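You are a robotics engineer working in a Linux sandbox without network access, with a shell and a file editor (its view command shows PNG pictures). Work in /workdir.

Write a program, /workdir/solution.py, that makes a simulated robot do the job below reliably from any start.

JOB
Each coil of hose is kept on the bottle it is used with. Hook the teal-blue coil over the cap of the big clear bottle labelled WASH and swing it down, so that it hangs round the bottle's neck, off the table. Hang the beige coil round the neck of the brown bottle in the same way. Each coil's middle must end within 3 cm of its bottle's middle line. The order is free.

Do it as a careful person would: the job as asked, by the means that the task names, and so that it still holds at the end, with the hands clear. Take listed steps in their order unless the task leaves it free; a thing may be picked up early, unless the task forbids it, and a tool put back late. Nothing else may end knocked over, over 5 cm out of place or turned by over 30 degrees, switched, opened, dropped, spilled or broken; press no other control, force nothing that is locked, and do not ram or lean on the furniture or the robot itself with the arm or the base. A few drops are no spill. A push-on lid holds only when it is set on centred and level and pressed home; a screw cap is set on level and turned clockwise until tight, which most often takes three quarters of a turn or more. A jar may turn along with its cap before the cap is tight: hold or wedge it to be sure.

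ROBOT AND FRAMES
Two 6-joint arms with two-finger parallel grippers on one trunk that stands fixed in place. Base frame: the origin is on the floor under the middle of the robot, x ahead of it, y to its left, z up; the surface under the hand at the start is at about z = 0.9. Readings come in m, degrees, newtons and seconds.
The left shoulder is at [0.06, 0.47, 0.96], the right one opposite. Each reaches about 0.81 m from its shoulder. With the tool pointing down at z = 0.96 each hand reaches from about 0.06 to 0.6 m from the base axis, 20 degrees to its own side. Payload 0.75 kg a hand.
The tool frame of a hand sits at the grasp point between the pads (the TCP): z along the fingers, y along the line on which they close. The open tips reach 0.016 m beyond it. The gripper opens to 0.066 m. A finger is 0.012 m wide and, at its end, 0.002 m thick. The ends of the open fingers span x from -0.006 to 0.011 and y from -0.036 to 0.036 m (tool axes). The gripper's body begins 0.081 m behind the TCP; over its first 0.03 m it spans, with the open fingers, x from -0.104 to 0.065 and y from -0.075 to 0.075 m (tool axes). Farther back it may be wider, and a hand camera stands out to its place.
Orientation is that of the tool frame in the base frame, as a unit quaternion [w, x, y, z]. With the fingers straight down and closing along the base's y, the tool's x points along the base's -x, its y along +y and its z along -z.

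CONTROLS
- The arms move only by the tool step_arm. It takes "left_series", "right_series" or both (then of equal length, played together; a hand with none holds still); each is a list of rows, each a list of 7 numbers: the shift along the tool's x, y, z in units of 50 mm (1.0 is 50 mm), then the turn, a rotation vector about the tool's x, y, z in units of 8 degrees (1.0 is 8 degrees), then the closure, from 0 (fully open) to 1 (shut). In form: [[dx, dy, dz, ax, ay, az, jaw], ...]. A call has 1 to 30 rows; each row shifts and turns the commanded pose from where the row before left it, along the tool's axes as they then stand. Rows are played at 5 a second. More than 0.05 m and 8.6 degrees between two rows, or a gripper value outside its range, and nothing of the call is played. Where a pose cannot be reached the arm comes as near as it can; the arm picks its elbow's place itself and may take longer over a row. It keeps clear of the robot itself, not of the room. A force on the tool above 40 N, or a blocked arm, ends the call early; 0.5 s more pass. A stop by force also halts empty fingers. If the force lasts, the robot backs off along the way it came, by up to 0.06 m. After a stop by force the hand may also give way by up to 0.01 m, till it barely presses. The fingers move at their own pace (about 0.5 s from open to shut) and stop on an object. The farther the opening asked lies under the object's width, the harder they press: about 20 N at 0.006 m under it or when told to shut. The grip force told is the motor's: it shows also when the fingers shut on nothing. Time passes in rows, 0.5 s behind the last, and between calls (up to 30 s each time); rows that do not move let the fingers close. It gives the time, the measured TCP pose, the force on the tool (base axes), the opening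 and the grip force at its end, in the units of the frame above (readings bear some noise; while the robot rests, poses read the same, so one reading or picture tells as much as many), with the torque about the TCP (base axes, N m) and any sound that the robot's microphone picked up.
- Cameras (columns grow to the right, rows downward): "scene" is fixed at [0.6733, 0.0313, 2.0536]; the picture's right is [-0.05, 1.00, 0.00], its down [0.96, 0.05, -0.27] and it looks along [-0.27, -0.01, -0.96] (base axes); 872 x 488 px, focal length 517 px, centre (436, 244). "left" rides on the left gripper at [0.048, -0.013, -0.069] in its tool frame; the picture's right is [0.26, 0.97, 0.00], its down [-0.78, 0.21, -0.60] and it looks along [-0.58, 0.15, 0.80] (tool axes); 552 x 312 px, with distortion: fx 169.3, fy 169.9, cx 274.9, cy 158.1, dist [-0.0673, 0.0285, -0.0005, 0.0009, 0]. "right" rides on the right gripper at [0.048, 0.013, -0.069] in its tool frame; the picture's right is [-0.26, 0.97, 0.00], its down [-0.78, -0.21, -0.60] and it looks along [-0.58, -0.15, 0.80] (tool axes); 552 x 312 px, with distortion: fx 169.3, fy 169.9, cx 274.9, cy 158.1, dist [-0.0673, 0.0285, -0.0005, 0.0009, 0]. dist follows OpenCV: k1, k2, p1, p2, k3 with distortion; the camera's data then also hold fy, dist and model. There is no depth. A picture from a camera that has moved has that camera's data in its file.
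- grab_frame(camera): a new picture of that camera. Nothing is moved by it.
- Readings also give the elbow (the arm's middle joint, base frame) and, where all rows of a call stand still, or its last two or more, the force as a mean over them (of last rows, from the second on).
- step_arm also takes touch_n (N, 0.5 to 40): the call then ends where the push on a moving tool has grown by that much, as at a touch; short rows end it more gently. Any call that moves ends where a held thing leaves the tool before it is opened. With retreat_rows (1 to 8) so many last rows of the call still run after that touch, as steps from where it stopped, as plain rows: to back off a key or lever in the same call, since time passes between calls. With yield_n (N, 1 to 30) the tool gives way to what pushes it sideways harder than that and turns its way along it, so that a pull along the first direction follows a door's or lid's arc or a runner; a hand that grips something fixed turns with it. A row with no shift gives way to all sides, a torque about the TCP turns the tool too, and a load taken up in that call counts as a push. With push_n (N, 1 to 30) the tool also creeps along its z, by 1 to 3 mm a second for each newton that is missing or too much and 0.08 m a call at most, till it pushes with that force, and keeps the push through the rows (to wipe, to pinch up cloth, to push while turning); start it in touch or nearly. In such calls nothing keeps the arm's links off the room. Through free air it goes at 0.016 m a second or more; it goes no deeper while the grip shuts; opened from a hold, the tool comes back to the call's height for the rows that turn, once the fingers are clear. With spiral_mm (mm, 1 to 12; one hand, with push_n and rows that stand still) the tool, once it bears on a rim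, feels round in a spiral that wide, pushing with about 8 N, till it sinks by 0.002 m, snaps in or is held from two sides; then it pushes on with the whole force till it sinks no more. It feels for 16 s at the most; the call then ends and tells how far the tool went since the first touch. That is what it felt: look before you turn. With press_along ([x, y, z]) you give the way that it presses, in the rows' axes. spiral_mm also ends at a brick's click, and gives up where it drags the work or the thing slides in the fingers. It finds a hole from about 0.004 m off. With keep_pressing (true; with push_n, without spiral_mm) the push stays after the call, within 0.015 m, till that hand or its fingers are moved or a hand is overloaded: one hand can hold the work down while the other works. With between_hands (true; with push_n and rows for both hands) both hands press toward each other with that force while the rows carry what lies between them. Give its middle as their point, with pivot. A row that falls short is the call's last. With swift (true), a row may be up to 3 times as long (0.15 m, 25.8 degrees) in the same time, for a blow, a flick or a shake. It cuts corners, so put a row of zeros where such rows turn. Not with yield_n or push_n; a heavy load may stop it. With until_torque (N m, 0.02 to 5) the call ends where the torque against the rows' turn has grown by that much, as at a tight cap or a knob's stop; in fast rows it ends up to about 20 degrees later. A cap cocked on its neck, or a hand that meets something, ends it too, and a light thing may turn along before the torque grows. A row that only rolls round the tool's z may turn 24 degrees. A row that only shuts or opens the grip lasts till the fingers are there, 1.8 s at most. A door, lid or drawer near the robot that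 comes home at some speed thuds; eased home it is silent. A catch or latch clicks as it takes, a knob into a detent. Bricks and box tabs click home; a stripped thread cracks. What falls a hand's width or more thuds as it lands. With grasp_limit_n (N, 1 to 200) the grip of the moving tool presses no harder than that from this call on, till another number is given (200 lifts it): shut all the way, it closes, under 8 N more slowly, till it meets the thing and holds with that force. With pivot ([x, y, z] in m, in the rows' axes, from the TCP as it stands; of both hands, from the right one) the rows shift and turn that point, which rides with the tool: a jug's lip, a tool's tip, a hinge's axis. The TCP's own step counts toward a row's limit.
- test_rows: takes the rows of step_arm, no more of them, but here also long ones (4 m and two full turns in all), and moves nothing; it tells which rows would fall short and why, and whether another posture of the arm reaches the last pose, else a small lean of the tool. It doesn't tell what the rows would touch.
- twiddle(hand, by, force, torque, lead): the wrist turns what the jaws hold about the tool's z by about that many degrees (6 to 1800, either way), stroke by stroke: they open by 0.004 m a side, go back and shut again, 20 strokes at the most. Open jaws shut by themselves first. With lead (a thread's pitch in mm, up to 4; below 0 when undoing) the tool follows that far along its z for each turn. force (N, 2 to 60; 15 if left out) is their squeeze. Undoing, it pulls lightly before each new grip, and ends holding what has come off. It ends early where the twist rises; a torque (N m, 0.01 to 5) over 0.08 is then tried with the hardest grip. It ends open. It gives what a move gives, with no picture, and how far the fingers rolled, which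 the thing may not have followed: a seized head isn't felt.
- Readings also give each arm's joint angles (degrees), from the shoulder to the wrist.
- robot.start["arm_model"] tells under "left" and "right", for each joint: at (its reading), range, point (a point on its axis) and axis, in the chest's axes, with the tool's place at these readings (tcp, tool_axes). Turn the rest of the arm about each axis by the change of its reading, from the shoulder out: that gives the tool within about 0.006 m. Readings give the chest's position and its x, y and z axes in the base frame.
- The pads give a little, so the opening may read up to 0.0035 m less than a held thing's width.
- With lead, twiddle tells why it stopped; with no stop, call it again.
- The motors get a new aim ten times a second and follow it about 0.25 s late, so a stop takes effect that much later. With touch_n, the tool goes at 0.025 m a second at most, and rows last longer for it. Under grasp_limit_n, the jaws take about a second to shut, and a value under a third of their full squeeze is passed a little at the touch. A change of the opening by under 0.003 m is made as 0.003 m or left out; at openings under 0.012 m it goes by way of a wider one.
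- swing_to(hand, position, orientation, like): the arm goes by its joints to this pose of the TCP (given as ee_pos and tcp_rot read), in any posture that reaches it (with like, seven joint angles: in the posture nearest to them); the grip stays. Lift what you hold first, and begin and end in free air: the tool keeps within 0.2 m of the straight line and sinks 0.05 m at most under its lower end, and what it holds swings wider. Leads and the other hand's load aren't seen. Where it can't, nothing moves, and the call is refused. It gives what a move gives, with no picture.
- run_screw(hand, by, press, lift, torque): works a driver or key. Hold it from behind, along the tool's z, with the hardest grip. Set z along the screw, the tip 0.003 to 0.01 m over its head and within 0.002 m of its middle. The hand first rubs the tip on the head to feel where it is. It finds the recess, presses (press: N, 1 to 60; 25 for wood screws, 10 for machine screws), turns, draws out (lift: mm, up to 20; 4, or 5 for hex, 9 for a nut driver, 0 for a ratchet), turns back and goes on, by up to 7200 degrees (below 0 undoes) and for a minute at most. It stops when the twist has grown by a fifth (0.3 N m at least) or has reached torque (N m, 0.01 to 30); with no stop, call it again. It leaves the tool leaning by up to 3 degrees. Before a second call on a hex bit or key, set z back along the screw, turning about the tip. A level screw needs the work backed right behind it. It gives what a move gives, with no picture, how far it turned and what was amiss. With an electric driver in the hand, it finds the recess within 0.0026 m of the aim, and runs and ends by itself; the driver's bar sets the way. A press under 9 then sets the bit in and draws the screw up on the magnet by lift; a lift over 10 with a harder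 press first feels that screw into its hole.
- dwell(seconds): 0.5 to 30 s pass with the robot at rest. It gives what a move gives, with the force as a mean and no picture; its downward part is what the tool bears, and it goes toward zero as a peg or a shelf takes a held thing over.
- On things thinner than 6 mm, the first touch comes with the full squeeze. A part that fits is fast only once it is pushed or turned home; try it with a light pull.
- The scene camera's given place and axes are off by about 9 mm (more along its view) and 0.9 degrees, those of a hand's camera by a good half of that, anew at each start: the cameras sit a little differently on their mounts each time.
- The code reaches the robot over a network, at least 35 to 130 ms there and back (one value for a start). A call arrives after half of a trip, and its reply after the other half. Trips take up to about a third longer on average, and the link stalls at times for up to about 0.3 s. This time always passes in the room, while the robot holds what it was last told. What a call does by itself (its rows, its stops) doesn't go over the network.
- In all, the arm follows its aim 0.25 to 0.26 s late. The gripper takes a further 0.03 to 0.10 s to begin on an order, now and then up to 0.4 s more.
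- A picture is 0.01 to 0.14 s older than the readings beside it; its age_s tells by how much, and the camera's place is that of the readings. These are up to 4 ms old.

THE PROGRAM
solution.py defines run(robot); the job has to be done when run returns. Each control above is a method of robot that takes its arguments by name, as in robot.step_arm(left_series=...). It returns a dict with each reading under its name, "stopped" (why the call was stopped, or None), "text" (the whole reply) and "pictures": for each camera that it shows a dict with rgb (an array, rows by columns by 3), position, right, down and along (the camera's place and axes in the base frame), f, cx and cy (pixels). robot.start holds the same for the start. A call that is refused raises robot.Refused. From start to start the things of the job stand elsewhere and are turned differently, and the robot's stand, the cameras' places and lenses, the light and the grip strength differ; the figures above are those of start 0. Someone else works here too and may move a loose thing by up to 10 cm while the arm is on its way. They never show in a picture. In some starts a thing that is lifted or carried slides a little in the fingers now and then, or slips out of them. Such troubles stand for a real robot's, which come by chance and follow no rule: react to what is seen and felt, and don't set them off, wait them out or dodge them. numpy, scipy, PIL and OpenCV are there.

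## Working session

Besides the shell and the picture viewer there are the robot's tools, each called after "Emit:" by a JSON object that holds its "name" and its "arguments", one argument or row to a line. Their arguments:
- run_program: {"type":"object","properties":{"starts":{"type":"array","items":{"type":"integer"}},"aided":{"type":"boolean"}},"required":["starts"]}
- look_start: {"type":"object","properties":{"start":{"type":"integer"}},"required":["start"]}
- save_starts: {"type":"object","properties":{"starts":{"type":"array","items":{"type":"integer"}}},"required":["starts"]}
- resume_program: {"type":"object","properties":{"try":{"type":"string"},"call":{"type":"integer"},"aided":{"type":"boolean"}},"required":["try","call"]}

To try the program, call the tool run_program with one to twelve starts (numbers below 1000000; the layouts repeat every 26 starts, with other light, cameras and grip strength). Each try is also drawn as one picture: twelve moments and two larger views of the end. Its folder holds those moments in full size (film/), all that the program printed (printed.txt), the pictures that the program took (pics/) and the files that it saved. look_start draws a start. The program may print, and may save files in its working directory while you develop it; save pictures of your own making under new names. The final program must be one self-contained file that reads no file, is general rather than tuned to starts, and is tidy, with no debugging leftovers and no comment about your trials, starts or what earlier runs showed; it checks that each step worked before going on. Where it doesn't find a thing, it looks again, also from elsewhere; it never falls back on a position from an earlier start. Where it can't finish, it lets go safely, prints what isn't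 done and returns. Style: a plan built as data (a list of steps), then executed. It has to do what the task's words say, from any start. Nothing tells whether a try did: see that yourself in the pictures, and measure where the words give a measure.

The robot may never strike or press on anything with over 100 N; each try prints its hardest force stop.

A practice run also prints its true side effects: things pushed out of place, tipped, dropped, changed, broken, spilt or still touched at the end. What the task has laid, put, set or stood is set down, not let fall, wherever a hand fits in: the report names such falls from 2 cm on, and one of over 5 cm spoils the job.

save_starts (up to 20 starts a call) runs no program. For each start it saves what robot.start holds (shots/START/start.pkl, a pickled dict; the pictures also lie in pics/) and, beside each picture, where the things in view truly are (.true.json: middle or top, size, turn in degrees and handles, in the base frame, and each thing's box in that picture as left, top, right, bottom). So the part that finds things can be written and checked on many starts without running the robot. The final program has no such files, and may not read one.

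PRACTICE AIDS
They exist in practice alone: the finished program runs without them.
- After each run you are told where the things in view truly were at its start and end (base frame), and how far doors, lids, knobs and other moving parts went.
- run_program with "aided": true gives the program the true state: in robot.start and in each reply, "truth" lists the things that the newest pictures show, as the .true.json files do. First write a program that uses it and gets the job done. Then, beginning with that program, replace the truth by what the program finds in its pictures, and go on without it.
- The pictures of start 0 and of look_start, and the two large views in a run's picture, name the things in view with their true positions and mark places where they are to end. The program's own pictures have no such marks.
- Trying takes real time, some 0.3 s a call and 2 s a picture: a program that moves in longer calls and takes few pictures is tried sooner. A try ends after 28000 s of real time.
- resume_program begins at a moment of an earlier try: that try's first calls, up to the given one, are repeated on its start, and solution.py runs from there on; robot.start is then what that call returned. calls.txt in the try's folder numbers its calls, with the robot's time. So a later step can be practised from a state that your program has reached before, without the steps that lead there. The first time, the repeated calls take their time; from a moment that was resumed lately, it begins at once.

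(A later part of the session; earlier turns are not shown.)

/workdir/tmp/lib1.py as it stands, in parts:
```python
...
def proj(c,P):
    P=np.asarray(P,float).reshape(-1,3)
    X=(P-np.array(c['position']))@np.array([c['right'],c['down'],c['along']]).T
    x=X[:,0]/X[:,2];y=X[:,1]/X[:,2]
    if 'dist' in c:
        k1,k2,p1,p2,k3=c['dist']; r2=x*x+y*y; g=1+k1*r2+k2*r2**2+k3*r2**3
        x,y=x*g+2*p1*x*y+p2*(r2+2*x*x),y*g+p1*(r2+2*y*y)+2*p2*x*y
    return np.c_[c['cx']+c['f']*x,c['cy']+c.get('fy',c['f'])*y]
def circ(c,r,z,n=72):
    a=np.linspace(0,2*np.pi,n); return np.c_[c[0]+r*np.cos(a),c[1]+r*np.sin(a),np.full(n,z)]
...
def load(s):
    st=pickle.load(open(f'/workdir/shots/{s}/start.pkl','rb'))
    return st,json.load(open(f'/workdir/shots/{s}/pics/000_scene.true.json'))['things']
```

View /workdir/tmp/b.png

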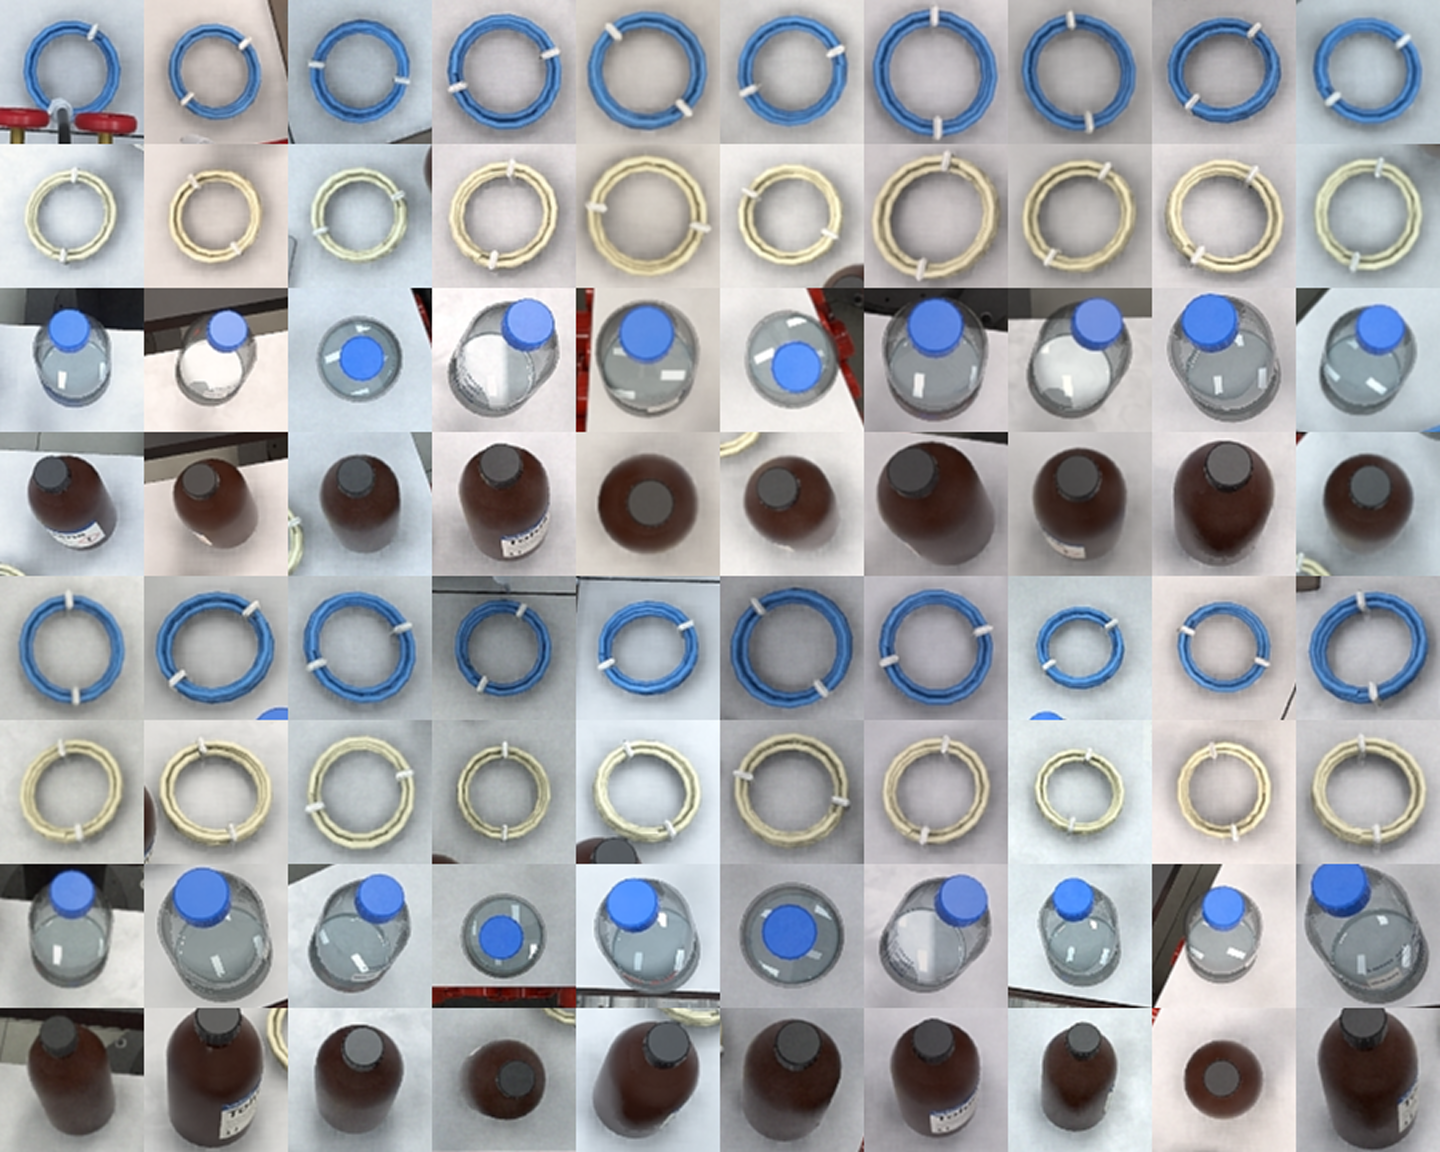

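View /workdir/tmp/a.png

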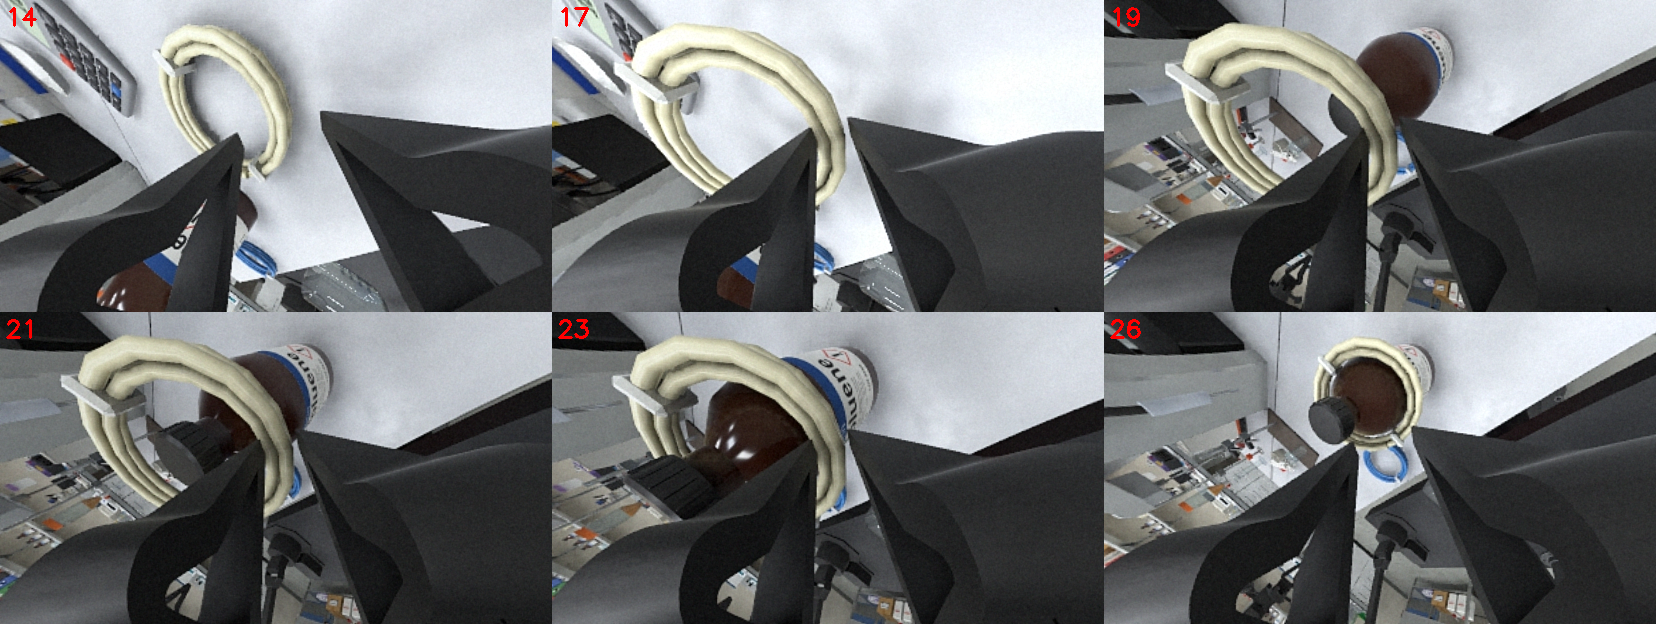

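```bash
cd /workdir; cat > tmp/t.py <<'E'
import sys; sys.path.insert(0,'/workdir/tmp')
from lib1 import *
np.set_printoptions(linewidth=200,suppress=True,precision=2)
D={}
for s in range(40):
    st,t=load(s); c=st['pictures']['scene']; im=c['rgb'].astype(np.float32)
    g=lambda n:[x for x in t if x['name']==n]
    th=g('tied hose coil')[1]; bx=th['box']; o=np.array([(bx[0]+bx[2])/2,(bx[1]+bx[3])/2])-proj(c,th['centre'])[0]
    def smp(P):
        uv=(proj(c,P)+o).astype(np.float32); ok=(uv>0).all(1)&(uv<[871,487]).all(1)
        return cv2.remap(im,uv[ok,:1],uv[ok,1:],cv2.INTER_LINEAR)[:,0] if ok.any() else np.zeros((0,3))
    X,Y=np.meshgrid(np.arange(.35,.65,.01),np.arange(-.4,.4,.01)); w=smp(np.c_[X.ravel(),Y.ravel(),X.ravel()*0+.9]); w=np.median(w[w.sum(1)>np.median(w.sum(1))],0)
    S={'blue':circ(g('tied hose coil')[0]['centre'],.052,.92),'beige':circ(th['centre'],.052,.92),'bcap':circ(g('media bottle')[0]['centre'],.012,1.111),'kcap':circ(g('reagent bottle')[0]['centre'],.01,1.123),'brown':circ(g('reagent bottle')[0]['centre'],.037,1.06),'bench':np.c_[X.ravel(),Y.ravel(),X.ravel()*0+.9]}
    if g('beaker'): S['stand']=circ(np.array(g('beaker')[0]['centre'])+[.07,.03,0],.03,.91)
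    for k,P in S.items():
        v=smp(P)/w
        if len(v): D.setdefault(k,[]).append(np.median(v,0))
    D.setdefault('w',[]).append(w)
for k,v in D.items():
    v=np.array(v); R,G,B=v.T
    f=lambda a:np.percentile(a,[0,50,100])
    print(k,'rgb',np.median(v,0),'lum',f(v.mean(1)),'B-R',f((B-R)/(B+R)),'G-B',f((G-B)/(G+B)),'R-G',f((R-G)/(R+G)),'hue',f((G-R)/(B-R+1e-6)) if k in('blue','bcap') else '')
ims=[]
for s in (1,2,3): 
    st,t=load(s); ims.append(np.hstack([np.clip(255*(st['pictures'][h]['rgb'][90:250,150:400,::-1]/255.)**.6,0,255).astype(np.uint8) for h in('left','right')]))
cv2.imwrite('tmp/a.png',cv2.resize(np.vstack(ims[:2]),None,fx=2.5,fy=2.5,interpolation=cv2.INTER_CUBIC))
E
python3 tmp/t.py
```

```text
blue rgb [0.36 0.54 0.73] lum [0.41 0.55 0.64] B-R [0.1  0.37 0.49] G-B [-0.22 -0.17 -0.06] R-G [-0.31 -0.21 -0.04] hue [0.41 0.46 0.62]
beige rgb [0.92 0.89 0.73] lum [0.69 0.85 0.95] B-R [-0.13 -0.11 -0.09] G-B [0.08 0.09 0.11] R-G [0.01 0.02 0.02] hue 
bcap rgb [0.42 0.66 1.08] lum [0.65 0.72 0.84] B-R [0.27 0.44 0.55] G-B [-0.3  -0.25 -0.17] R-G [-0.3  -0.22 -0.11] hue [0.3  0.35 0.38]
kcap rgb [0.37 0.37 0.38] lum [0.3  0.37 0.56] B-R [-0.02  0.    0.04] G-B [-0.03 -0.    0.01] R-G [-0.01  0.    0.01] hue 
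brown rgb [0.3  0.21 0.19] lum [0.2  0.23 0.27] B-R [-0.3  -0.23 -0.15] G-B [0.02 0.05 0.09] R-G [0.12 0.17 0.22] hue 
bench rgb [0.96 0.96 0.96] lum [0.93 0.96 0.97] B-R [-0.    0.    0.01] G-B [-0. -0.  0.] R-G [-0. -0.  0.] hue 
stand rgb [0.46 0.42 0.38] lum [0.36 0.42 0.46] B-R [-0.11 -0.09 -0.06] G-B [0.03 0.05 0.05] R-G [0.03 0.05 0.07] hue 
w rgb [222.04 223.31 221.09] lum [180.34 222.96 237.61] B-R [-0.03  0.    0.07] G-B [-0.03 -0.    0.03] R-G [-0.05 -0.    0.02] hue 
```

View /workdir/tmp/a.png

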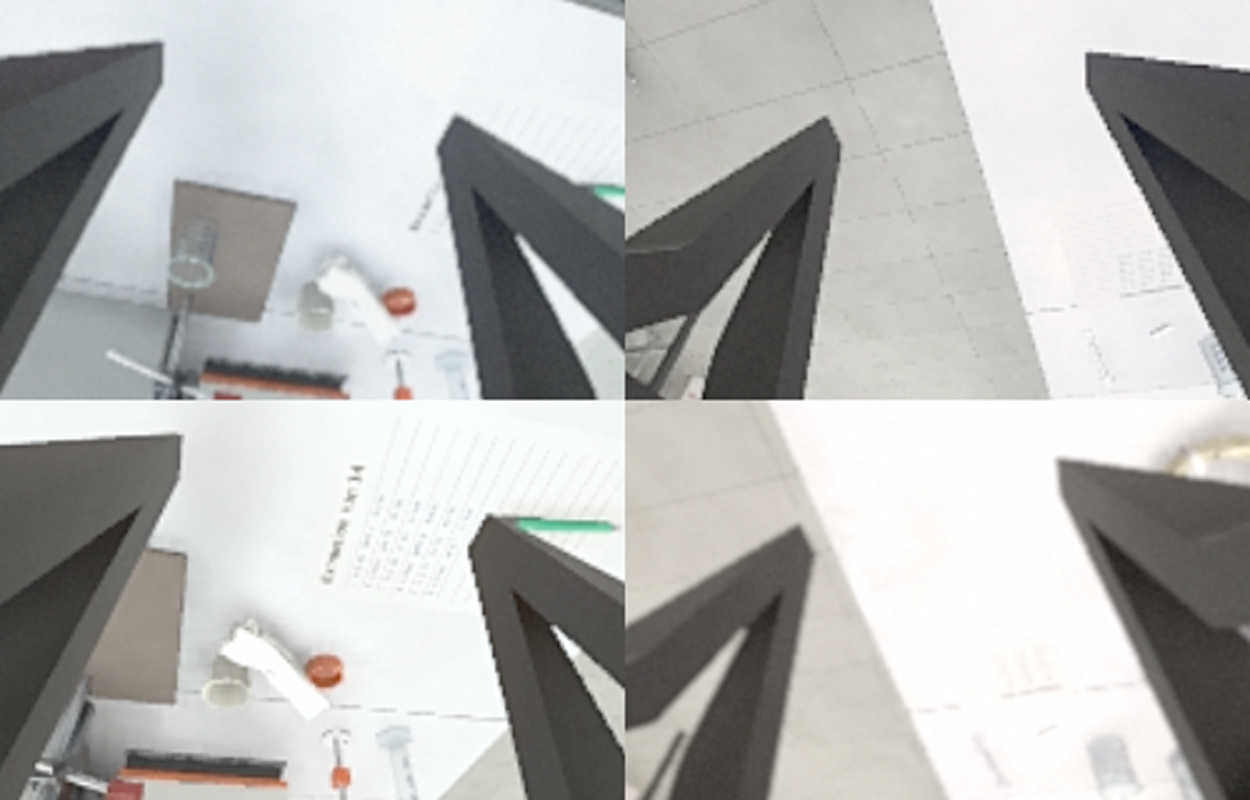

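```bash
mkdir -p /workdir/src; cd /workdir; cat > src/p1_geometry.py <<'E'
"""Hang each coil of hose round the neck of its bottle.

The scene camera finds the things roughly; the hand cameras measure them from close by.
Lengths are in metres and angles in radians; places are in the base frame unless named otherwise.
"""
from dataclasses import dataclass, field, replace
from itertools import product

import cv2
import numpy as np
from scipy.ndimage import map_coordinates
from scipy.optimize import minimize
from scipy.spatial.transform import Rotation

DEG = np.pi / 180
UP = np.array([0.0, 0.0, 1.0])
BENCH_Z = 0.9


class Setback(Exception):
    """A step did not work out; the task it belongs to has to be taken up again."""


# ---------------------------------------------------------------- geometry

def unit(v):
    return v / np.maximum(np.linalg.norm(v, axis=-1, keepdims=True), 1e-12)


def length(v):
    return float(np.linalg.norm(v))


def about(axis, angle):
    """Rotation matrices about a coordinate axis (0, 1 or 2)."""
    angle = np.asarray(angle, float)
    i, j = (axis + 1) % 3, (axis + 2) % 3
    matrix = np.zeros(angle.shape + (3, 3))
    matrix[..., axis, axis] = 1
    matrix[..., i, i] = matrix[..., j, j] = np.cos(angle)
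    matrix[..., j, i] = np.sin(angle)
    matrix[..., i, j] = -np.sin(angle)
    return matrix


def turn(rotation_vector):
    return Rotation.from_rotvec(rotation_vector).as_matrix()


def turn_vector(matrix):
    return Rotation.from_matrix(matrix).as_rotvec()


def turn_between(a, b):
    """The smallest rotation that takes the unit vector a to the unit vector b."""
    axis = np.cross(a, b)
    return turn(unit(axis) * np.arctan2(length(axis), a @ b))


@dataclass(frozen=True)
class Pose:
    """A place p and axes R; both may carry leading batch dimensions."""
    p: np.ndarray
    R: np.ndarray = field(default_factory=lambda: np.eye(3))

    def __matmul__(self, other):
        return Pose(self.p + (self.R @ other.p[..., None])[..., 0], self.R @ other.R)

    def __getitem__(self, index):
        return Pose(self.p[index], self.R[index])

    def inverse(self):
        back = np.swapaxes(self.R, -1, -2)
        return Pose(-(back @ self.p[..., None])[..., 0], back)

    def carry(self, points):
        return points @ np.swapaxes(self.R, -1, -2) + self.p[..., None, :]

    def shifted(self, by):
        return Pose(self.p + by, self.R)

    @property
    def axis(self):
        return self.R[..., 2]

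    @property
    def lean(self):
        return np.arccos(np.clip(self.R[..., 2, 2], -1, 1))


def ring_points(radius, count, z=0.0):
    angle = np.arange(count) * 2 * np.pi / count
    return np.c_[radius * np.cos(angle), radius * np.sin(angle), np.full(count, z)]


def rounded_box(r0, r1, z0, z1, corner):
    """A rectangle with round corners in the (radius, height) plane, anticlockwise."""
    centres = [(r1 - corner, z0 + corner), (r1 - corner, z1 - corner),
               (r0 + corner, z1 - corner), (r0 + corner, z0 + corner)]
    return [(r + corner * np.cos(a), z + corner * np.sin(a))
            for k, (r, z) in enumerate(centres) for a in np.linspace(k - 1, k, 13) * np.pi / 2]


class Surface:
    """Points and outward normals of a profile turned about the z axis."""

    def __init__(self, profile, around=160, spacing=0.003):
        profile = np.asarray(profile, float)
        places, normals = [], []
        for a, b in zip(profile[:-1], profile[1:]):
            count = int(np.ceil(length(b - a) / spacing))
            for k in range(count):
                places.append(a + (b - a) * (k + 0.5) / count)
                normals.append(unit(np.array([b[1] - a[1], a[0] - b[0]])))
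        outward = ring_points(1.0, around)[:, None]
        self.points, self.normals = ((v[:, :1] * outward + v[:, 1:] * UP).reshape(-1, 3)
                                     for v in (np.array(places), np.array(normals)))


class Solid:
    """Signed distance to an upright solid of revolution that stands on the bench."""
    CELL, REACH, HEIGHT = 0.001, 0.25, 0.45

    def __init__(self, profile):
        profile = np.asarray(profile, float)
        grid = np.stack(np.meshgrid(np.arange(0, self.REACH, self.CELL),
                                    np.arange(0, self.HEIGHT, self.CELL), indexing="ij"), -1)
        distance = np.full(grid.shape[:2], np.inf)
        for a, b in zip(profile[:-1], profile[1:]):
            share = np.clip((grid - a) @ (b - a) / ((b - a) @ (b - a)), 0, 1)
            distance = np.minimum(distance, np.linalg.norm(grid - a - share[..., None] * (b - a), axis=-1))
        inside = grid[..., 0] < np.interp(grid[..., 1], profile[:, 1], profile[:, 0], right=0)
        self.table = np.where(inside, -distance, distance)
        self.top = profile[:, 1].max()

    def distance(self, offsets):
        index = np.stack([np.hypot(offsets[..., 0], offsets[..., 1]), offsets[..., 2]]) / self.CELL
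        return map_coordinates(self.table, index, order=1, mode="nearest")


# ---------------------------------------------------------------- the things

def ramp(value, low, high):
    return np.clip((value - low) / (high - low), 0, 1)


def excess(a, b):
    return (a - b) / (a + b + 0.04)


def is_teal(r, g, b):
    return ramp(excess(b, r), 0.1, 0.22) * ramp((g - r) / (np.abs(b - r) + 0.01), 0.3, 0.38)


def is_blue(r, g, b):
    return ramp(excess(b, r), 0.1, 0.22) * ramp((g - r) / (np.abs(b - r) + 0.01), 0.46, 0.39)


def is_beige(r, g, b):
    return ramp(excess(g, b), 0.03, 0.06) * ramp(np.abs(excess(r, g) - 0.015), 0.07, 0.04) * ramp(g, 0.25, 0.4)


def is_brown(r, g, b):
    return ramp(excess(r, g), 0.04, 0.09) * ramp(r, 0.55, 0.42)


def is_black(r, g, b):
    return ramp(np.abs(excess(r, g)) + np.abs(excess(b, g)), 0.13, 0.07) * ramp(g, 0.7, 0.58)


@dataclass(frozen=True, eq=False)
class Part:
    """A piece of one colour. Its outline is where the channel mix `contrast` drops."""
    surface: Surface
    colour: callable
    contrast: tuple


@dataclass(frozen=True, eq=False)
class Thing:
    """Something to be found. A coil's frame is at its middle, a bottle's under its foot."""
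    name: str
    parts: tuple
    rest: float
    seen_at: float
    solid: Solid = None
    seat: float = 0.0


COIL_RADIUS, COIL_HALF_WIDTH, COIL_HALF_HEIGHT = 0.0515, 0.0095, 0.0095
COIL_SECTION = rounded_box(COIL_RADIUS - COIL_HALF_WIDTH, COIL_RADIUS + COIL_HALF_WIDTH,
                           -COIL_HALF_HEIGHT, COIL_HALF_HEIGHT, 0.0045)
COIL_SURFACE = Surface(COIL_SECTION + COIL_SECTION[:1])
BROWN_BODY = [(0.048, 0.0), (0.048, 0.125), (0.0474, 0.134), (0.046, 0.142), (0.0438, 0.15), (0.0408, 0.158),
              (0.0368, 0.166), (0.0318, 0.174), (0.026, 0.182), (0.018, 0.19)]
BROWN_CAP = rounded_box(0, 0.0217, 0.204, 0.223, 0.002)[:26]
WASH_BODY = [(0.0505, 0.0), (0.0505, 0.128), (0.048, 0.142), (0.042, 0.155), (0.032, 0.168), (0.022, 0.178)]
WASH_CAP = rounded_box(0, 0.0248, 0.187, 0.211, 0.002)[:26]

TEAL_COIL = Thing("teal-blue coil", (Part(COIL_SURFACE, is_teal, (-1, 0, 1)),), BENCH_Z + 0.013, 0.0)
BEIGE_COIL = Thing("beige coil", (Part(COIL_SURFACE, is_beige, (1, 1, -2)),), BENCH_Z + 0.013, 0.0)
WASH_BOTTLE = Thing("WASH bottle", (Part(Surface(WASH_CAP), is_blue, (-1, 0, 1)),), BENCH_Z, 0.205,
                    Solid(WASH_BODY + [(0.022, 0.186), (0.0255, 0.187), (0.0255, 0.211), (0, 0.2111)]), 0.158)
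BROWN_BOTTLE = Thing("brown bottle", (Part(Surface(BROWN_BODY), is_brown, (1, -1.5, -0.5)),
                                      Part(Surface(BROWN_CAP), is_black, (-2, 1.5, 0))), BENCH_Z, 0.14,
                     Solid(BROWN_BODY + [(0.017, 0.203), (0.022, 0.204), (0.022, 0.223), (0, 0.2231)]), 0.16)
COILS, BOTTLES = (TEAL_COIL, BEIGE_COIL), (WASH_BOTTLE, BROWN_BOTTLE)


E
cat > src/p2_vision.py <<'E'
# ---------------------------------------------------------------- seeing

class View:
    """One picture, white-balanced on the bench, with the pose of its camera."""

    def __init__(self, picture, white=None):
        self.rgb = picture["rgb"].astype(np.float32)
        self.height, self.width = self.rgb.shape[:2]
        axes = np.array([picture[name] for name in ("right", "down", "along")], float).T
        self.pose = Pose(np.array(picture["position"], float), Rotation.from_matrix(axes).as_matrix())
        self.focal = np.array([picture["f"], picture.get("fy", picture["f"])])
        self.centre = np.array([picture["cx"], picture["cy"]])
        self.lens = np.array(picture.get("dist", np.zeros(5)), float)
        self.hidden = np.zeros((self.height, self.width), np.uint8)
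        self.white = self._bench_white(white)
        self.rgb /= self.white
        self._colours = {}

    def _bench_white(self, before):
        grid = np.array(list(product(np.arange(0.3, 0.75, 0.01), np.arange(-0.5, 0.6, 0.01), [BENCH_Z])))
        pixels = self.project(grid)
        seen = self.sample(self.rgb, pixels[self.shows(pixels)])
        seen = seen[(seen.min(1) > 0.75 * seen.max(1)) & (seen.min(1) > 110)]
        if len(seen) < 150:
            return np.full(3, 220, np.float32) if before is None else before
        level = seen.sum(1)
        bright = np.median(seen[level >= np.median(level)], 0)
        unclipped = seen[(seen.max(1) < 248) & (level > 0.7 * bright.sum())]
        if len(unclipped) < 100:
            return bright
        tint = np.median(unclipped / unclipped.mean(1, keepdims=True), 0)
        return (tint * bright.mean()).astype(np.float32)

    def project(self, points):
        return to_pixels((points - self.pose.p) @ self.pose.R, self.focal, self.centre, self.lens)

    def on_level(self, pixel, z):
        """Where the ray through a pixel meets the level z, or None."""
        matrix = np.array([[self.focal[0], 0, self.centre[0]], [0, self.focal[1], self.centre[1]], [0, 0, 1]])
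        x, y = cv2.undistortPoints(np.array([[pixel]], float), matrix, self.lens)[0, 0]
        ray = self.pose.R @ [x, y, 1]
        far = (z - self.pose.p[2]) / ray[2]
        return self.pose.p + far * ray if far > 0 else None

    def shows(self, pixels):
        inside = np.all((pixels > 2) & (pixels < [self.width - 3, self.height - 3]), -1)
        index = np.where(inside[..., None], pixels, 0).round().astype(int)
        return inside & (self.hidden[index[..., 1], index[..., 0]] == 0)

    def hide(self, points, margin):
        """Leave out of all fits the part of the picture that this convex body covers."""
        pixels = self.project(points)
        pixels = pixels[np.abs(pixels).max(1) < 5000]
        if len(pixels) > 2:
            hull = cv2.convexHull(pixels.round().astype(np.int32))
            cv2.fillConvexPoly(self.hidden, hull, 1)
            cv2.polylines(self.hidden, [hull], True, 1, 2 * margin + 1)

    @staticmethod
    def sample(image, pixels):
        index = np.stack([pixels[..., 1], pixels[..., 0]])
        if image.ndim == 2:
            return map_coordinates(image, index, order=1, mode="nearest")
        return np.stack([map_coordinates(image[..., k], index, order=1, mode="nearest") for k in range(3)], -1)

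    def maps(self, colour, contrast):
        """How much each pixel is of the colour, and the channel mix that shows its edges."""
        if colour not in self._colours:
            smooth = cv2.GaussianBlur(self.rgb, (0, 0), 0.8)
            self._colours[colour] = colour(*cv2.split(smooth)), smooth @ np.array(contrast, np.float32)
        return self._colours[colour]

    def pixel_size(self, points):
        return np.maximum((points - self.pose.p) @ self.pose.axis, 0.02) / self.focal[0]

    def outline(self, surface, pose):
        """Evenly spread points, with normals, where the line of sight grazes the surface."""
        eye = (self.pose.p - pose.p) @ pose.R
        slant = np.abs(np.sum(unit(surface.points - eye) * surface.normals, 1))
        grazing = np.flatnonzero(slant < 0.08)
        grazing = grazing[np.argsort(slant[grazing])]
        points, normals = pose.carry(surface.points[grazing]), surface.normals[grazing] @ pose.R.T
        _, first = np.unique(np.floor(self.project(points) / 3) @ [1, 1e5], return_index=True)
        return points[first], normals[first]

    def edges(self, points, normals, colour, contrast, reach):
        """For outline points: how far out along its normal the edge lies (nan if there is none
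        within `reach` pixels), and whether the picture can show that point."""
        likeness, mix = self.maps(colour, contrast)
        size = self.pixel_size(points)
        steps = np.arange(-reach - 3, reach + 3.1, 0.5)
        pixels = self.project(points[:, None] + (steps * size[:, None])[..., None] * normals[:, None])
        shown, like, level = self.shows(pixels), self.sample(likeness, pixels), self.sample(mix, pixels)
        inside, outside = np.maximum(like[:, 2:-10], like[:, :-12]), like[:, 12:]
        drop = level[:, 4:-8] - level[:, 8:-4]
        score = np.where(shown[:, 2:-10] & shown[:, 10:-2] & (inside > 0.5) & (outside < 0.5), drop, 0)
        best = np.clip(np.argmax(score * (1 - 0.5 * (steps[6:-6] / reach) ** 2), 1), 1, score.shape[1] - 2)
        rows = np.arange(len(points))
        before, peak, after = (drop[rows, best + k] for k in (-1, 0, 1))
        fraction = np.clip((after - before) / np.maximum(4 * peak - 2 * before - 2 * after, 1e-6), -1, 1)
        offset = (steps[6:-6][best] + 0.5 * fraction) * size
        middle = len(steps) // 2
        return np.where(score[rows, best] > 0.025, offset, np.nan), shown[:, middle - 4] & shown[:, middle + 4]


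def to_pixels(local, focal, centre, lens):
    """Points in a camera's axes to pixels; what lies behind or far aside lands far outside."""
    depth = np.maximum(local[..., 2], 1e-4)
    x, y = local[..., 0] / depth, local[..., 1] / depth
    r2 = np.minimum(x * x + y * y, 4.0)
    k1, k2, p1, p2, k3 = lens
    gain = 1 + r2 * (k1 + r2 * (k2 + r2 * k3))
    xy = np.clip(x * y, -2, 2)
    u = x * gain + 2 * p1 * xy + p2 * (r2 + 2 * np.minimum(x * x, 4))
    v = y * gain + 2 * p2 * xy + p1 * (r2 + 2 * np.minimum(y * y, 4))
    return np.stack([u, v], -1) * focal + centre


@dataclass
class Sighting:
    pose: Pose
    support: float
    shown: float
    count: int


def settle(measure, pose, slack, reaches):
    """Move a pose till the outline that `measure(pose, reach)` gives lies on the picture's edges.
    `slack` is how far it is expected to move: along x, y, z and about x, y, z."""
    start, slack = pose, np.asarray(slack, float)
    for reach in reaches:
        points, normals, size, offset, shown = measure(pose, reach)
        found = ~np.isnan(offset)
        slope = (np.c_[normals, np.cross(points - pose.p, normals)] / size[:, None] * slack)[found]
        miss = (offset / size)[found]
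        gone = np.r_[pose.p - start.p, turn_vector(pose.R @ start.R.T)] / slack
        step, weight = np.zeros(6), np.ones(len(miss))
        for spread in (reach, reach / 2, reach / 4, reach / 4):
            weight = 0.3 / (1 + ((miss - slope @ step) / max(spread, 0.7)) ** 2) ** 2
            step = np.linalg.solve(slope.T * weight @ slope + np.eye(6), slope.T @ (weight * miss) - gone)
        pose = Pose(pose.p + step[:3] * slack[:3], turn(step[3:] * slack[3:]) @ pose.R)
    count = int(np.sum(np.abs(miss - slope @ step) < 1.5))
    return Sighting(pose, count / max(shown.sum(), count, 1), shown.sum() / max(len(shown), 1), count)


def fit(view, thing, pose, slack, reach=6):
    def measure(at, within):
        columns = []
        for part in thing.parts:
            points, normals = view.outline(part.surface, at)
            columns.append((points, normals, view.pixel_size(points),
                            *view.edges(points, normals, part.colour, part.contrast, within)))
        return [np.concatenate(column) for column in zip(*columns)]
    return settle(measure, pose, slack, (reach, reach, max(reach // 2, 4), 4, 3, 3))


def slide(view, thing, pose, radius):
    """The level shift of a pose, within `radius`, at which the thing's colours fill its outline best."""
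    shifts = np.array(list(product(np.linspace(-radius, radius, 21), repeat=2)))
    shifts = np.c_[shifts, np.zeros(len(shifts))]
    score = np.zeros(len(shifts))
    for part in thing.parts:
        likeness, _ = view.maps(part.colour, part.contrast)
        points, normals = view.outline(part.surface, pose)
        pick = np.linspace(0, len(points) - 1, min(len(points), 120)).astype(int)
        inner, outer = (view.project(points[pick] + side * normals[pick] + shifts[:, None]) for side in (-0.005, 0.005))
        step = view.sample(likeness, inner) - view.sample(likeness, outer)
        score += np.sum(step * (view.shows(inner) & view.shows(outer)), 1) / max(len(pick), 1)
    return pose.shifted(shifts[np.argmax(score)])


def patches(view, thing):
    """Poses on the bench for the largest patches of the thing's colour."""
    part = thing.parts[0]
    mask = (view.maps(part.colour, part.contrast)[0] > 0.5) & (view.hidden == 0)
    _, _, stats, centres = cv2.connectedComponentsWithStats(mask.astype(np.uint8))
    poses = []
    for area, centre in sorted(zip(stats[1:, cv2.CC_STAT_AREA], map(tuple, centres[1:])), reverse=True):
        place = view.on_level(centre, thing.rest + thing.seen_at)
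        if place is not None and 0.15 < place[0] < 0.9 and abs(place[1]) < 0.9:
            if 2e-4 < area * view.pixel_size(place) ** 2 < 0.05:
                poses.append(Pose(np.r_[place[:2], thing.rest]))
    return poses[:10]


E
cat > tmp/t.py <<'E'
import sys,time,pickle,json
exec(open('src/p1_geometry.py').read()+open('src/p2_vision.py').read())
sys.path.insert(0,'tmp'); from lib1 import load
np.set_printoptions(linewidth=200,suppress=True,precision=3)
for s in range(40):
    st,t=load(s); t0=time.time(); v=View(st['pictures']['scene'])
    g=lambda n:[np.array(x['centre']) for x in t if x['name']==n]
    tr=g('tied hose coil')+g('media bottle')+g('reagent bottle')
    o=[]
    for th,p in zip(COILS+BOTTLES,tr):
        c=[fit(v,th,slide(v,th,q,0.05),[.05,.05,.002,.002,.002,.002],4) for q in patches(v,th)]
        c.sort(key=lambda x:-x.support*x.shown)
        b=c[0]; oth=[x for x in c if length(x.pose.p-b.pose.p)>0.03]
        o.append('%s %.2f/%.2f(%d)'%(np.round((b.pose.p-p)[:2]*1000).astype(int),b.support*b.shown,oth[0].support*oth[0].shown if oth else 0,len(c)))
    print(s,' | '.join(o),'%.1fs'%(time.time()-t0))
E
python3 tmp/t.py
```

```text
0 [-5 25] 0.53/0.09(5) | [-5 23] 0.57/0.09(4) | [-7 22] 1.00/0.15(2) | [-5 22] 0.69/0.21(5) 0.5s
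1 [-10   0] 0.60/0.08(4) | [-6  3] 0.54/0.11(4) | [-5 -2] 1.00/0.00(1) | [-6  0] 0.61/0.25(6) 0.4s
2 [-31 -17] 0.56/0.10(3) | [-27 -12] 0.51/0.21(10) | [-25 -15] 1.00/0.00(1) | [-26 -15] 0.68/0.24(7) 0.6s
3 [-20  13] 0.43/0.08(4) | [-13   9] 0.51/0.12(8) | [-22   9] 1.00/0.16(3) | [-21   7] 0.78/0.17(6) 0.5s
4 [9 5] 0.57/0.07(3) | [11  5] 0.58/0.15(5) | [8 4] 1.00/0.00(1) | [9 5] 0.69/0.18(9) 0.5s
5 [  7 -12] 0.54/0.00(2) | [  5 -11] 0.55/0.13(5) | [  6 -10] 0.93/0.00(1) | [  5 -10] 0.77/0.09(3) 0.3s
6 [-11 -14] 0.48/0.06(3) | [-14 -17] 0.43/0.13(8) | [-15 -16] 1.00/0.00(1) | [-13 -17] 0.71/0.20(6) 0.5s
7 [10 -6] 0.56/0.07(3) | [12 -6] 0.58/0.09(4) | [ 9 -4] 0.88/0.17(2) | [11 -3] 0.66/0.21(5) 0.4s
8 [-1 -6] 0.55/0.07(3) | [-3 -4] 0.52/0.16(3) | [-2 -3] 1.00/0.00(1) | [-4 -4] 0.73/0.13(5) 0.4s
9 [ 17 -11] 0.56/0.10(3) | [ 23 -12] 0.55/0.07(3) | [ 14 -13] 0.71/0.20(2) | [ 18 -12] 0.74/0.07(2) 0.3s
10 [22 -6] 0.42/0.07(3) | [ 23 -13] 0.43/0.13(3) | [ 13 -10] 1.00/0.00(1) | [ 21 -13] 0.85/0.21(5) 0.3s
11 [-16  14] 0.42/0.00(2) | [-21  14] 0.36/0.14(3) | [-16  20] 1.00/0.00(1) | [-23  16] 0.56/0.00(2) 0.2s
12 [ -6 -35] 0.56/0.08(4) | [ -8 -33] 0.35/0.00(2) | [ -6 -30] 0.80/0.00(1) | [ -7 -32] 0.67/0.04(2) 0.2s
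13 [12  8] 0.35/0.09(4) | [11  0] 0.43/0.18(6) | [ 3 14] 1.00/0.00(1) | [1 5] 0.44/0.00(1) 0.3s
14 [ 1 -8] 0.55/0.07(3) | [-3 -9] 0.35/0.08(7) | [-3 -3] 1.00/0.15(2) | [-4 -7] 0.78/0.04(2) 0.3s
15 [  0 -11] 0.57/0.07(3) | [ 1 -9] 0.45/0.19(9) | [ -1 -10] 1.00/0.22(2) | [  0 -10] 0.80/0.21(6) 0.5s
16 [-20  23] 0.57/0.08(3) | [-20  28] 0.57/0.11(4) | [-15  20] 0.85/0.00(1) | [-16  23] 0.62/0.18(5) 0.4s
17 [ 9 16] 0.57/0.07(3) | [10 18] 0.58/0.11(10) | [ 8 15] 0.93/0.00(1) | [ 9 16] 0.61/0.10(3) 0.4s
18 [8 7] 0.39/0.09(4) | [7 5] 0.54/0.12(7) | [7 8] 0.95/0.00(1) | [5 7] 0.78/0.23(9) 0.6s
19 [ 8 -6] 0.44/0.08(4) | [ 9 -8] 0.34/0.13(8) | [ 7 -3] 1.00/0.00(1) | [ 6 -5] 0.53/0.00(1) 0.4s
20 [ 0 -5] 0.56/0.07(3) | [-1 -5] 0.55/0.11(7) | [-1 -5] 1.00/0.14(2) | [ 13 100] 0.06/0.00(1) 0.3s
21 [-18  -1] 0.55/0.06(3) | [-13   4] 0.37/0.00(2) | [-12   0] 0.79/0.00(1) | [-12   0] 0.53/0.16(2) 0.2s
22 [ 0 -6] 0.36/0.15(3) | [-2 -8] 0.45/0.16(9) | [ 0 -5] 0.92/0.00(1) | [-1 -6] 0.61/0.15(5) 0.5s
23 [  7 -11] 0.58/0.09(4) | [  1 -12] 0.65/0.22(7) | [ 5 -6] 1.00/0.00(1) | [  3 -11] 0.73/0.12(5) 0.4s
24 [42  8] 0.39/0.07(3) | [39 -1] 0.44/0.15(9) | [30  5] 1.00/0.00(1) | [29  3] 0.68/0.17(5) 0.5s
25 [22 14] 0.30/0.09(4) | [15  4] 0.35/0.14(10) | [14  7] 1.00/0.00(1) | [13  2] 0.79/0.21(4) 0.5s
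26 [-11  20] 0.59/0.07(4) | [-11  29] 0.65/0.17(10) | [-5 21] 0.94/0.21(3) | [-7 26] 0.78/0.19(7) 0.6s
27 [ 1 -5] 0.45/0.08(4) | [  4 -10] 0.46/0.10(7) | [-3 -5] 1.00/0.00(1) | [-4 -8] 0.86/0.15(7) 0.5s
28 [-15  -5] 0.57/0.09(3) | [-12   3] 0.59/0.08(3) | [-11  -3] 0.95/0.00(1) | [-10   2] 0.53/0.16(5) 0.3s
29 [ -4 -12] 0.63/0.08(3) | [ -7 -13] 0.50/0.13(6) | [-5 -9] 1.00/0.00(1) | [ -7 -10] 0.75/0.05(2) 0.3s
30 [  3 -14] 0.54/0.07(3) | [  4 -12] 0.50/0.11(8) | [  3 -12] 1.00/0.20(2) | [  2 -11] 0.70/0.19(10) 0.6s
31 [-5 15] 0.40/0.12(3) | [-10   9] 0.40/0.17(5) | [-9 14] 1.00/0.19(2) | [-8 12] 0.73/0.14(9) 0.5s
32 [ 9 -2] 0.55/0.05(3) | [ 4 -3] 0.51/0.07(4) | [10  0] 0.98/0.17(2) | [5 0] 0.73/0.13(5) 0.4s
33 [-12  -6] 0.47/0.11(5) | [-13  -6] 0.43/0.11(9) | [-11  -2] 1.00/0.00(1) | [-16  -3] 0.85/0.21(6) 0.5s
34 [-9 26] 0.58/0.15(4) | [-7 26] 0.60/0.16(7) | [-10  20] 0.94/0.27(2) | [-9 22] 0.68/0.24(9) 0.5s
35 [-5 15] 0.48/0.13(3) | [-3 11] 0.61/0.08(6) | [-6 10] 1.00/0.00(1) | [-6  9] 0.72/0.20(10) 0.5s
36 [-9  0] 0.57/0.09(3) | [-15   4] 0.70/0.23(10) | [-8  4] 1.00/0.00(1) | [-11   3] 0.76/0.19(10) 0.6s
37 [18 33] 0.47/0.00(2) | [12 28] 0.52/0.22(9) | [13 32] 1.00/0.00(1) | [12 29] 0.68/0.04(2) 0.4s
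38 [11  3] 0.50/0.15(3) | [4 0] 0.37/0.13(3) | [7 3] 0.96/0.00(1) | [7 0] 0.63/0.24(9) 0.5s
39 [ 6 11] 0.42/0.03(3) | [1 8] 0.37/0.15(8) | [0 7] 0.94/0.12(2) | [0 5] 0.69/0.16(4) 0.4s
```

```bash
cd /workdir; python3 - <<'E'
s=open('src/p1_geometry.py').read()
s=s.replace('''    """Points and outward normals of a profile turned about the z axis."""

    def __init__(self, profile, around=160, spacing=0.003):
        profile = np.asarray(profile, float)
''','''    """Points and outward normals of a profile turned about the z axis.
    One that can hide a part of its own outline comes with its signed distance."""

    def __init__(self, profile, distance=None, around=160, spacing=0.003):
        profile = np.asarray(profile, float)
        self.distance = distance
''')
s=s.replace('''COIL_RADIUS, COIL_HALF_WIDTH, COIL_HALF_HEIGHT = 0.0515, 0.0095, 0.0095
COIL_SECTION = rounded_box(COIL_RADIUS - COIL_HALF_WIDTH, COIL_RADIUS + COIL_HALF_WIDTH,
                           -COIL_HALF_HEIGHT, COIL_HALF_HEIGHT, 0.0045)
COIL_SURFACE = Surface(COIL_SECTION + COIL_SECTION[:1])
''','''COIL_RADIUS, COIL_HALF_WIDTH, COIL_HALF_HEIGHT, HOSE_RADIUS = 0.0515, 0.0095, 0.0095, 0.0045


def coil_distance(local):
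    across = np.abs(np.hypot(local[..., 0], local[..., 1]) - COIL_RADIUS) - COIL_HALF_WIDTH + HOSE_RADIUS
    along = np.abs(local[..., 2]) - COIL_HALF_HEIGHT + HOSE_RADIUS
    return np.hypot(np.maximum(across, 0), np.maximum(along, 0)) - HOSE_RADIUS


COIL_SECTION = rounded_box(COIL_RADIUS - COIL_HALF_WIDTH, COIL_RADIUS + COIL_HALF_WIDTH,
                           -COIL_HALF_HEIGHT, COIL_HALF_HEIGHT, HOSE_RADIUS)
COIL_SURFACE = Surface(COIL_SECTION + COIL_SECTION[:1], coil_distance)
''')
open('src/p1_geometry.py','w').write(s)
s=open('src/p2_vision.py').read()
s=s.replace('''        points, normals = pose.carry(surface.points[grazing]), surface.normals[grazing] @ pose.R.T
        _, first = np.unique(np.floor(self.project(points) / 3) @ [1, 1e5], return_index=True)
        return points[first], normals[first]
''','''        cells = np.floor(self.project(pose.carry(surface.points[grazing])) / 3) @ [1, 1e5]
        chosen = grazing[np.unique(cells, return_index=True)[1]]
        points, normals = surface.points[chosen], surface.normals[chosen]
        if surface.distance:
            beside = points + 0.002 * normals
            rays = beside[:, None] + np.linspace(-0.12, 0.12, 49)[:, None] * unit(beside - eye)[:, None]
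            bare = surface.distance(rays).min(1) > 0
            points, normals = points[bare], normals[bare]
        return pose.carry(points), normals @ pose.R.T
''')
open('src/p2_vision.py','w').write(s)
E
cat > tmp/viz.py <<'E'
def overlay(view,items,scale=2,crop=None):
    im=np.clip(view.rgb*215,0,255).astype(np.uint8)[...,::-1].copy()
    im[view.hidden>0]=(im[view.hidden>0]*0.6+np.array([60,0,60])).astype(np.uint8)
    im=cv2.resize(im,None,fx=scale,fy=scale,interpolation=cv2.INTER_CUBIC)
    for th,pose in items:
        for part in th.parts:
            P,N=view.outline(part.surface,pose)
            if not len(P): continue
            off,sh=view.edges(P,N,part.colour,part.contrast,3)
            ok=np.abs(off/view.pixel_size(P))<1.5
            for uv,o,s_ in zip(view.project(P),ok,sh):
                if s_ and np.abs(uv).max()<3000: cv2.circle(im,tuple(np.round(((uv+.5)*scale-.5)*16).astype(int).tolist()),14,(0,255,0) if o else (0,0,255),-1,cv2.LINE_AA,4)
    if crop is not None:
        uv,h=crop; im=cv2.getRectSubPix(im,(int(2*h*scale),)*2,(float(uv[0]*scale),float(uv[1]*scale)))
    return im
def sheet(ims,n,name='tmp/a.png'):
    ims=list(ims)
    while len(ims)%n: ims.append(ims[0]*0)
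    cv2.imwrite(name,np.vstack([np.hstack(ims[i:i+n]) for i in range(0,len(ims),n)]))
E
cat > tmp/t.py <<'E'
import sys,time,pickle,json
exec(open('src/p1_geometry.py').read()+open('src/p2_vision.py').read()+open('tmp/viz.py').read())
sys.path.insert(0,'tmp'); from lib1 import load
ims=[]
for s in (20,13,25):
    st,t=load(s); v=View(st['pictures']['scene'])
    g=lambda n:[np.array(x['centre']) for x in t if x['name']==n]
    tr=g('tied hose coil')+g('media bottle')+g('reagent bottle')
    for th,p in zip(COILS+BOTTLES,tr):
        b=fit(v,th,slide(v,th,Pose(np.r_[p[:2],th.rest]),0.05),[.05,.05,.002,.002,.002,.002],4)
        print(s,th.name,b.support,b.shown,[q.p.round(2) for q in patches(v,th)] if s==20 and th is BROWN_BOTTLE else '')
        ims.append(overlay(v,[(th,b.pose)],3,(v.project(b.pose.p+UP*th.seen_at),52)))
sheet(ims,4)
E
python3 tmp/t.py
```

```text
20 teal-blue coil 0.5531914893617021 1.0 
20 beige coil 0.5669291338582677 1.0 
20 WASH bottle 1.0 1.0 
20 brown bottle 0.5 1.0 [array([ 0.32, -0.06,  0.9 ])]
13 teal-blue coil 0.3333333333333333 1.0 
13 beige coil 0.4307692307692308 1.0 
13 WASH bottle 1.0 1.0 
13 brown bottle 0.45652173913043476 1.0 
25 teal-blue coil 0.2785714285714286 1.0 
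25 beige coil 0.34782608695652173 1.0 
25 WASH bottle 1.0 1.0 
25 brown bottle 0.7851239669421488 1.0 
```

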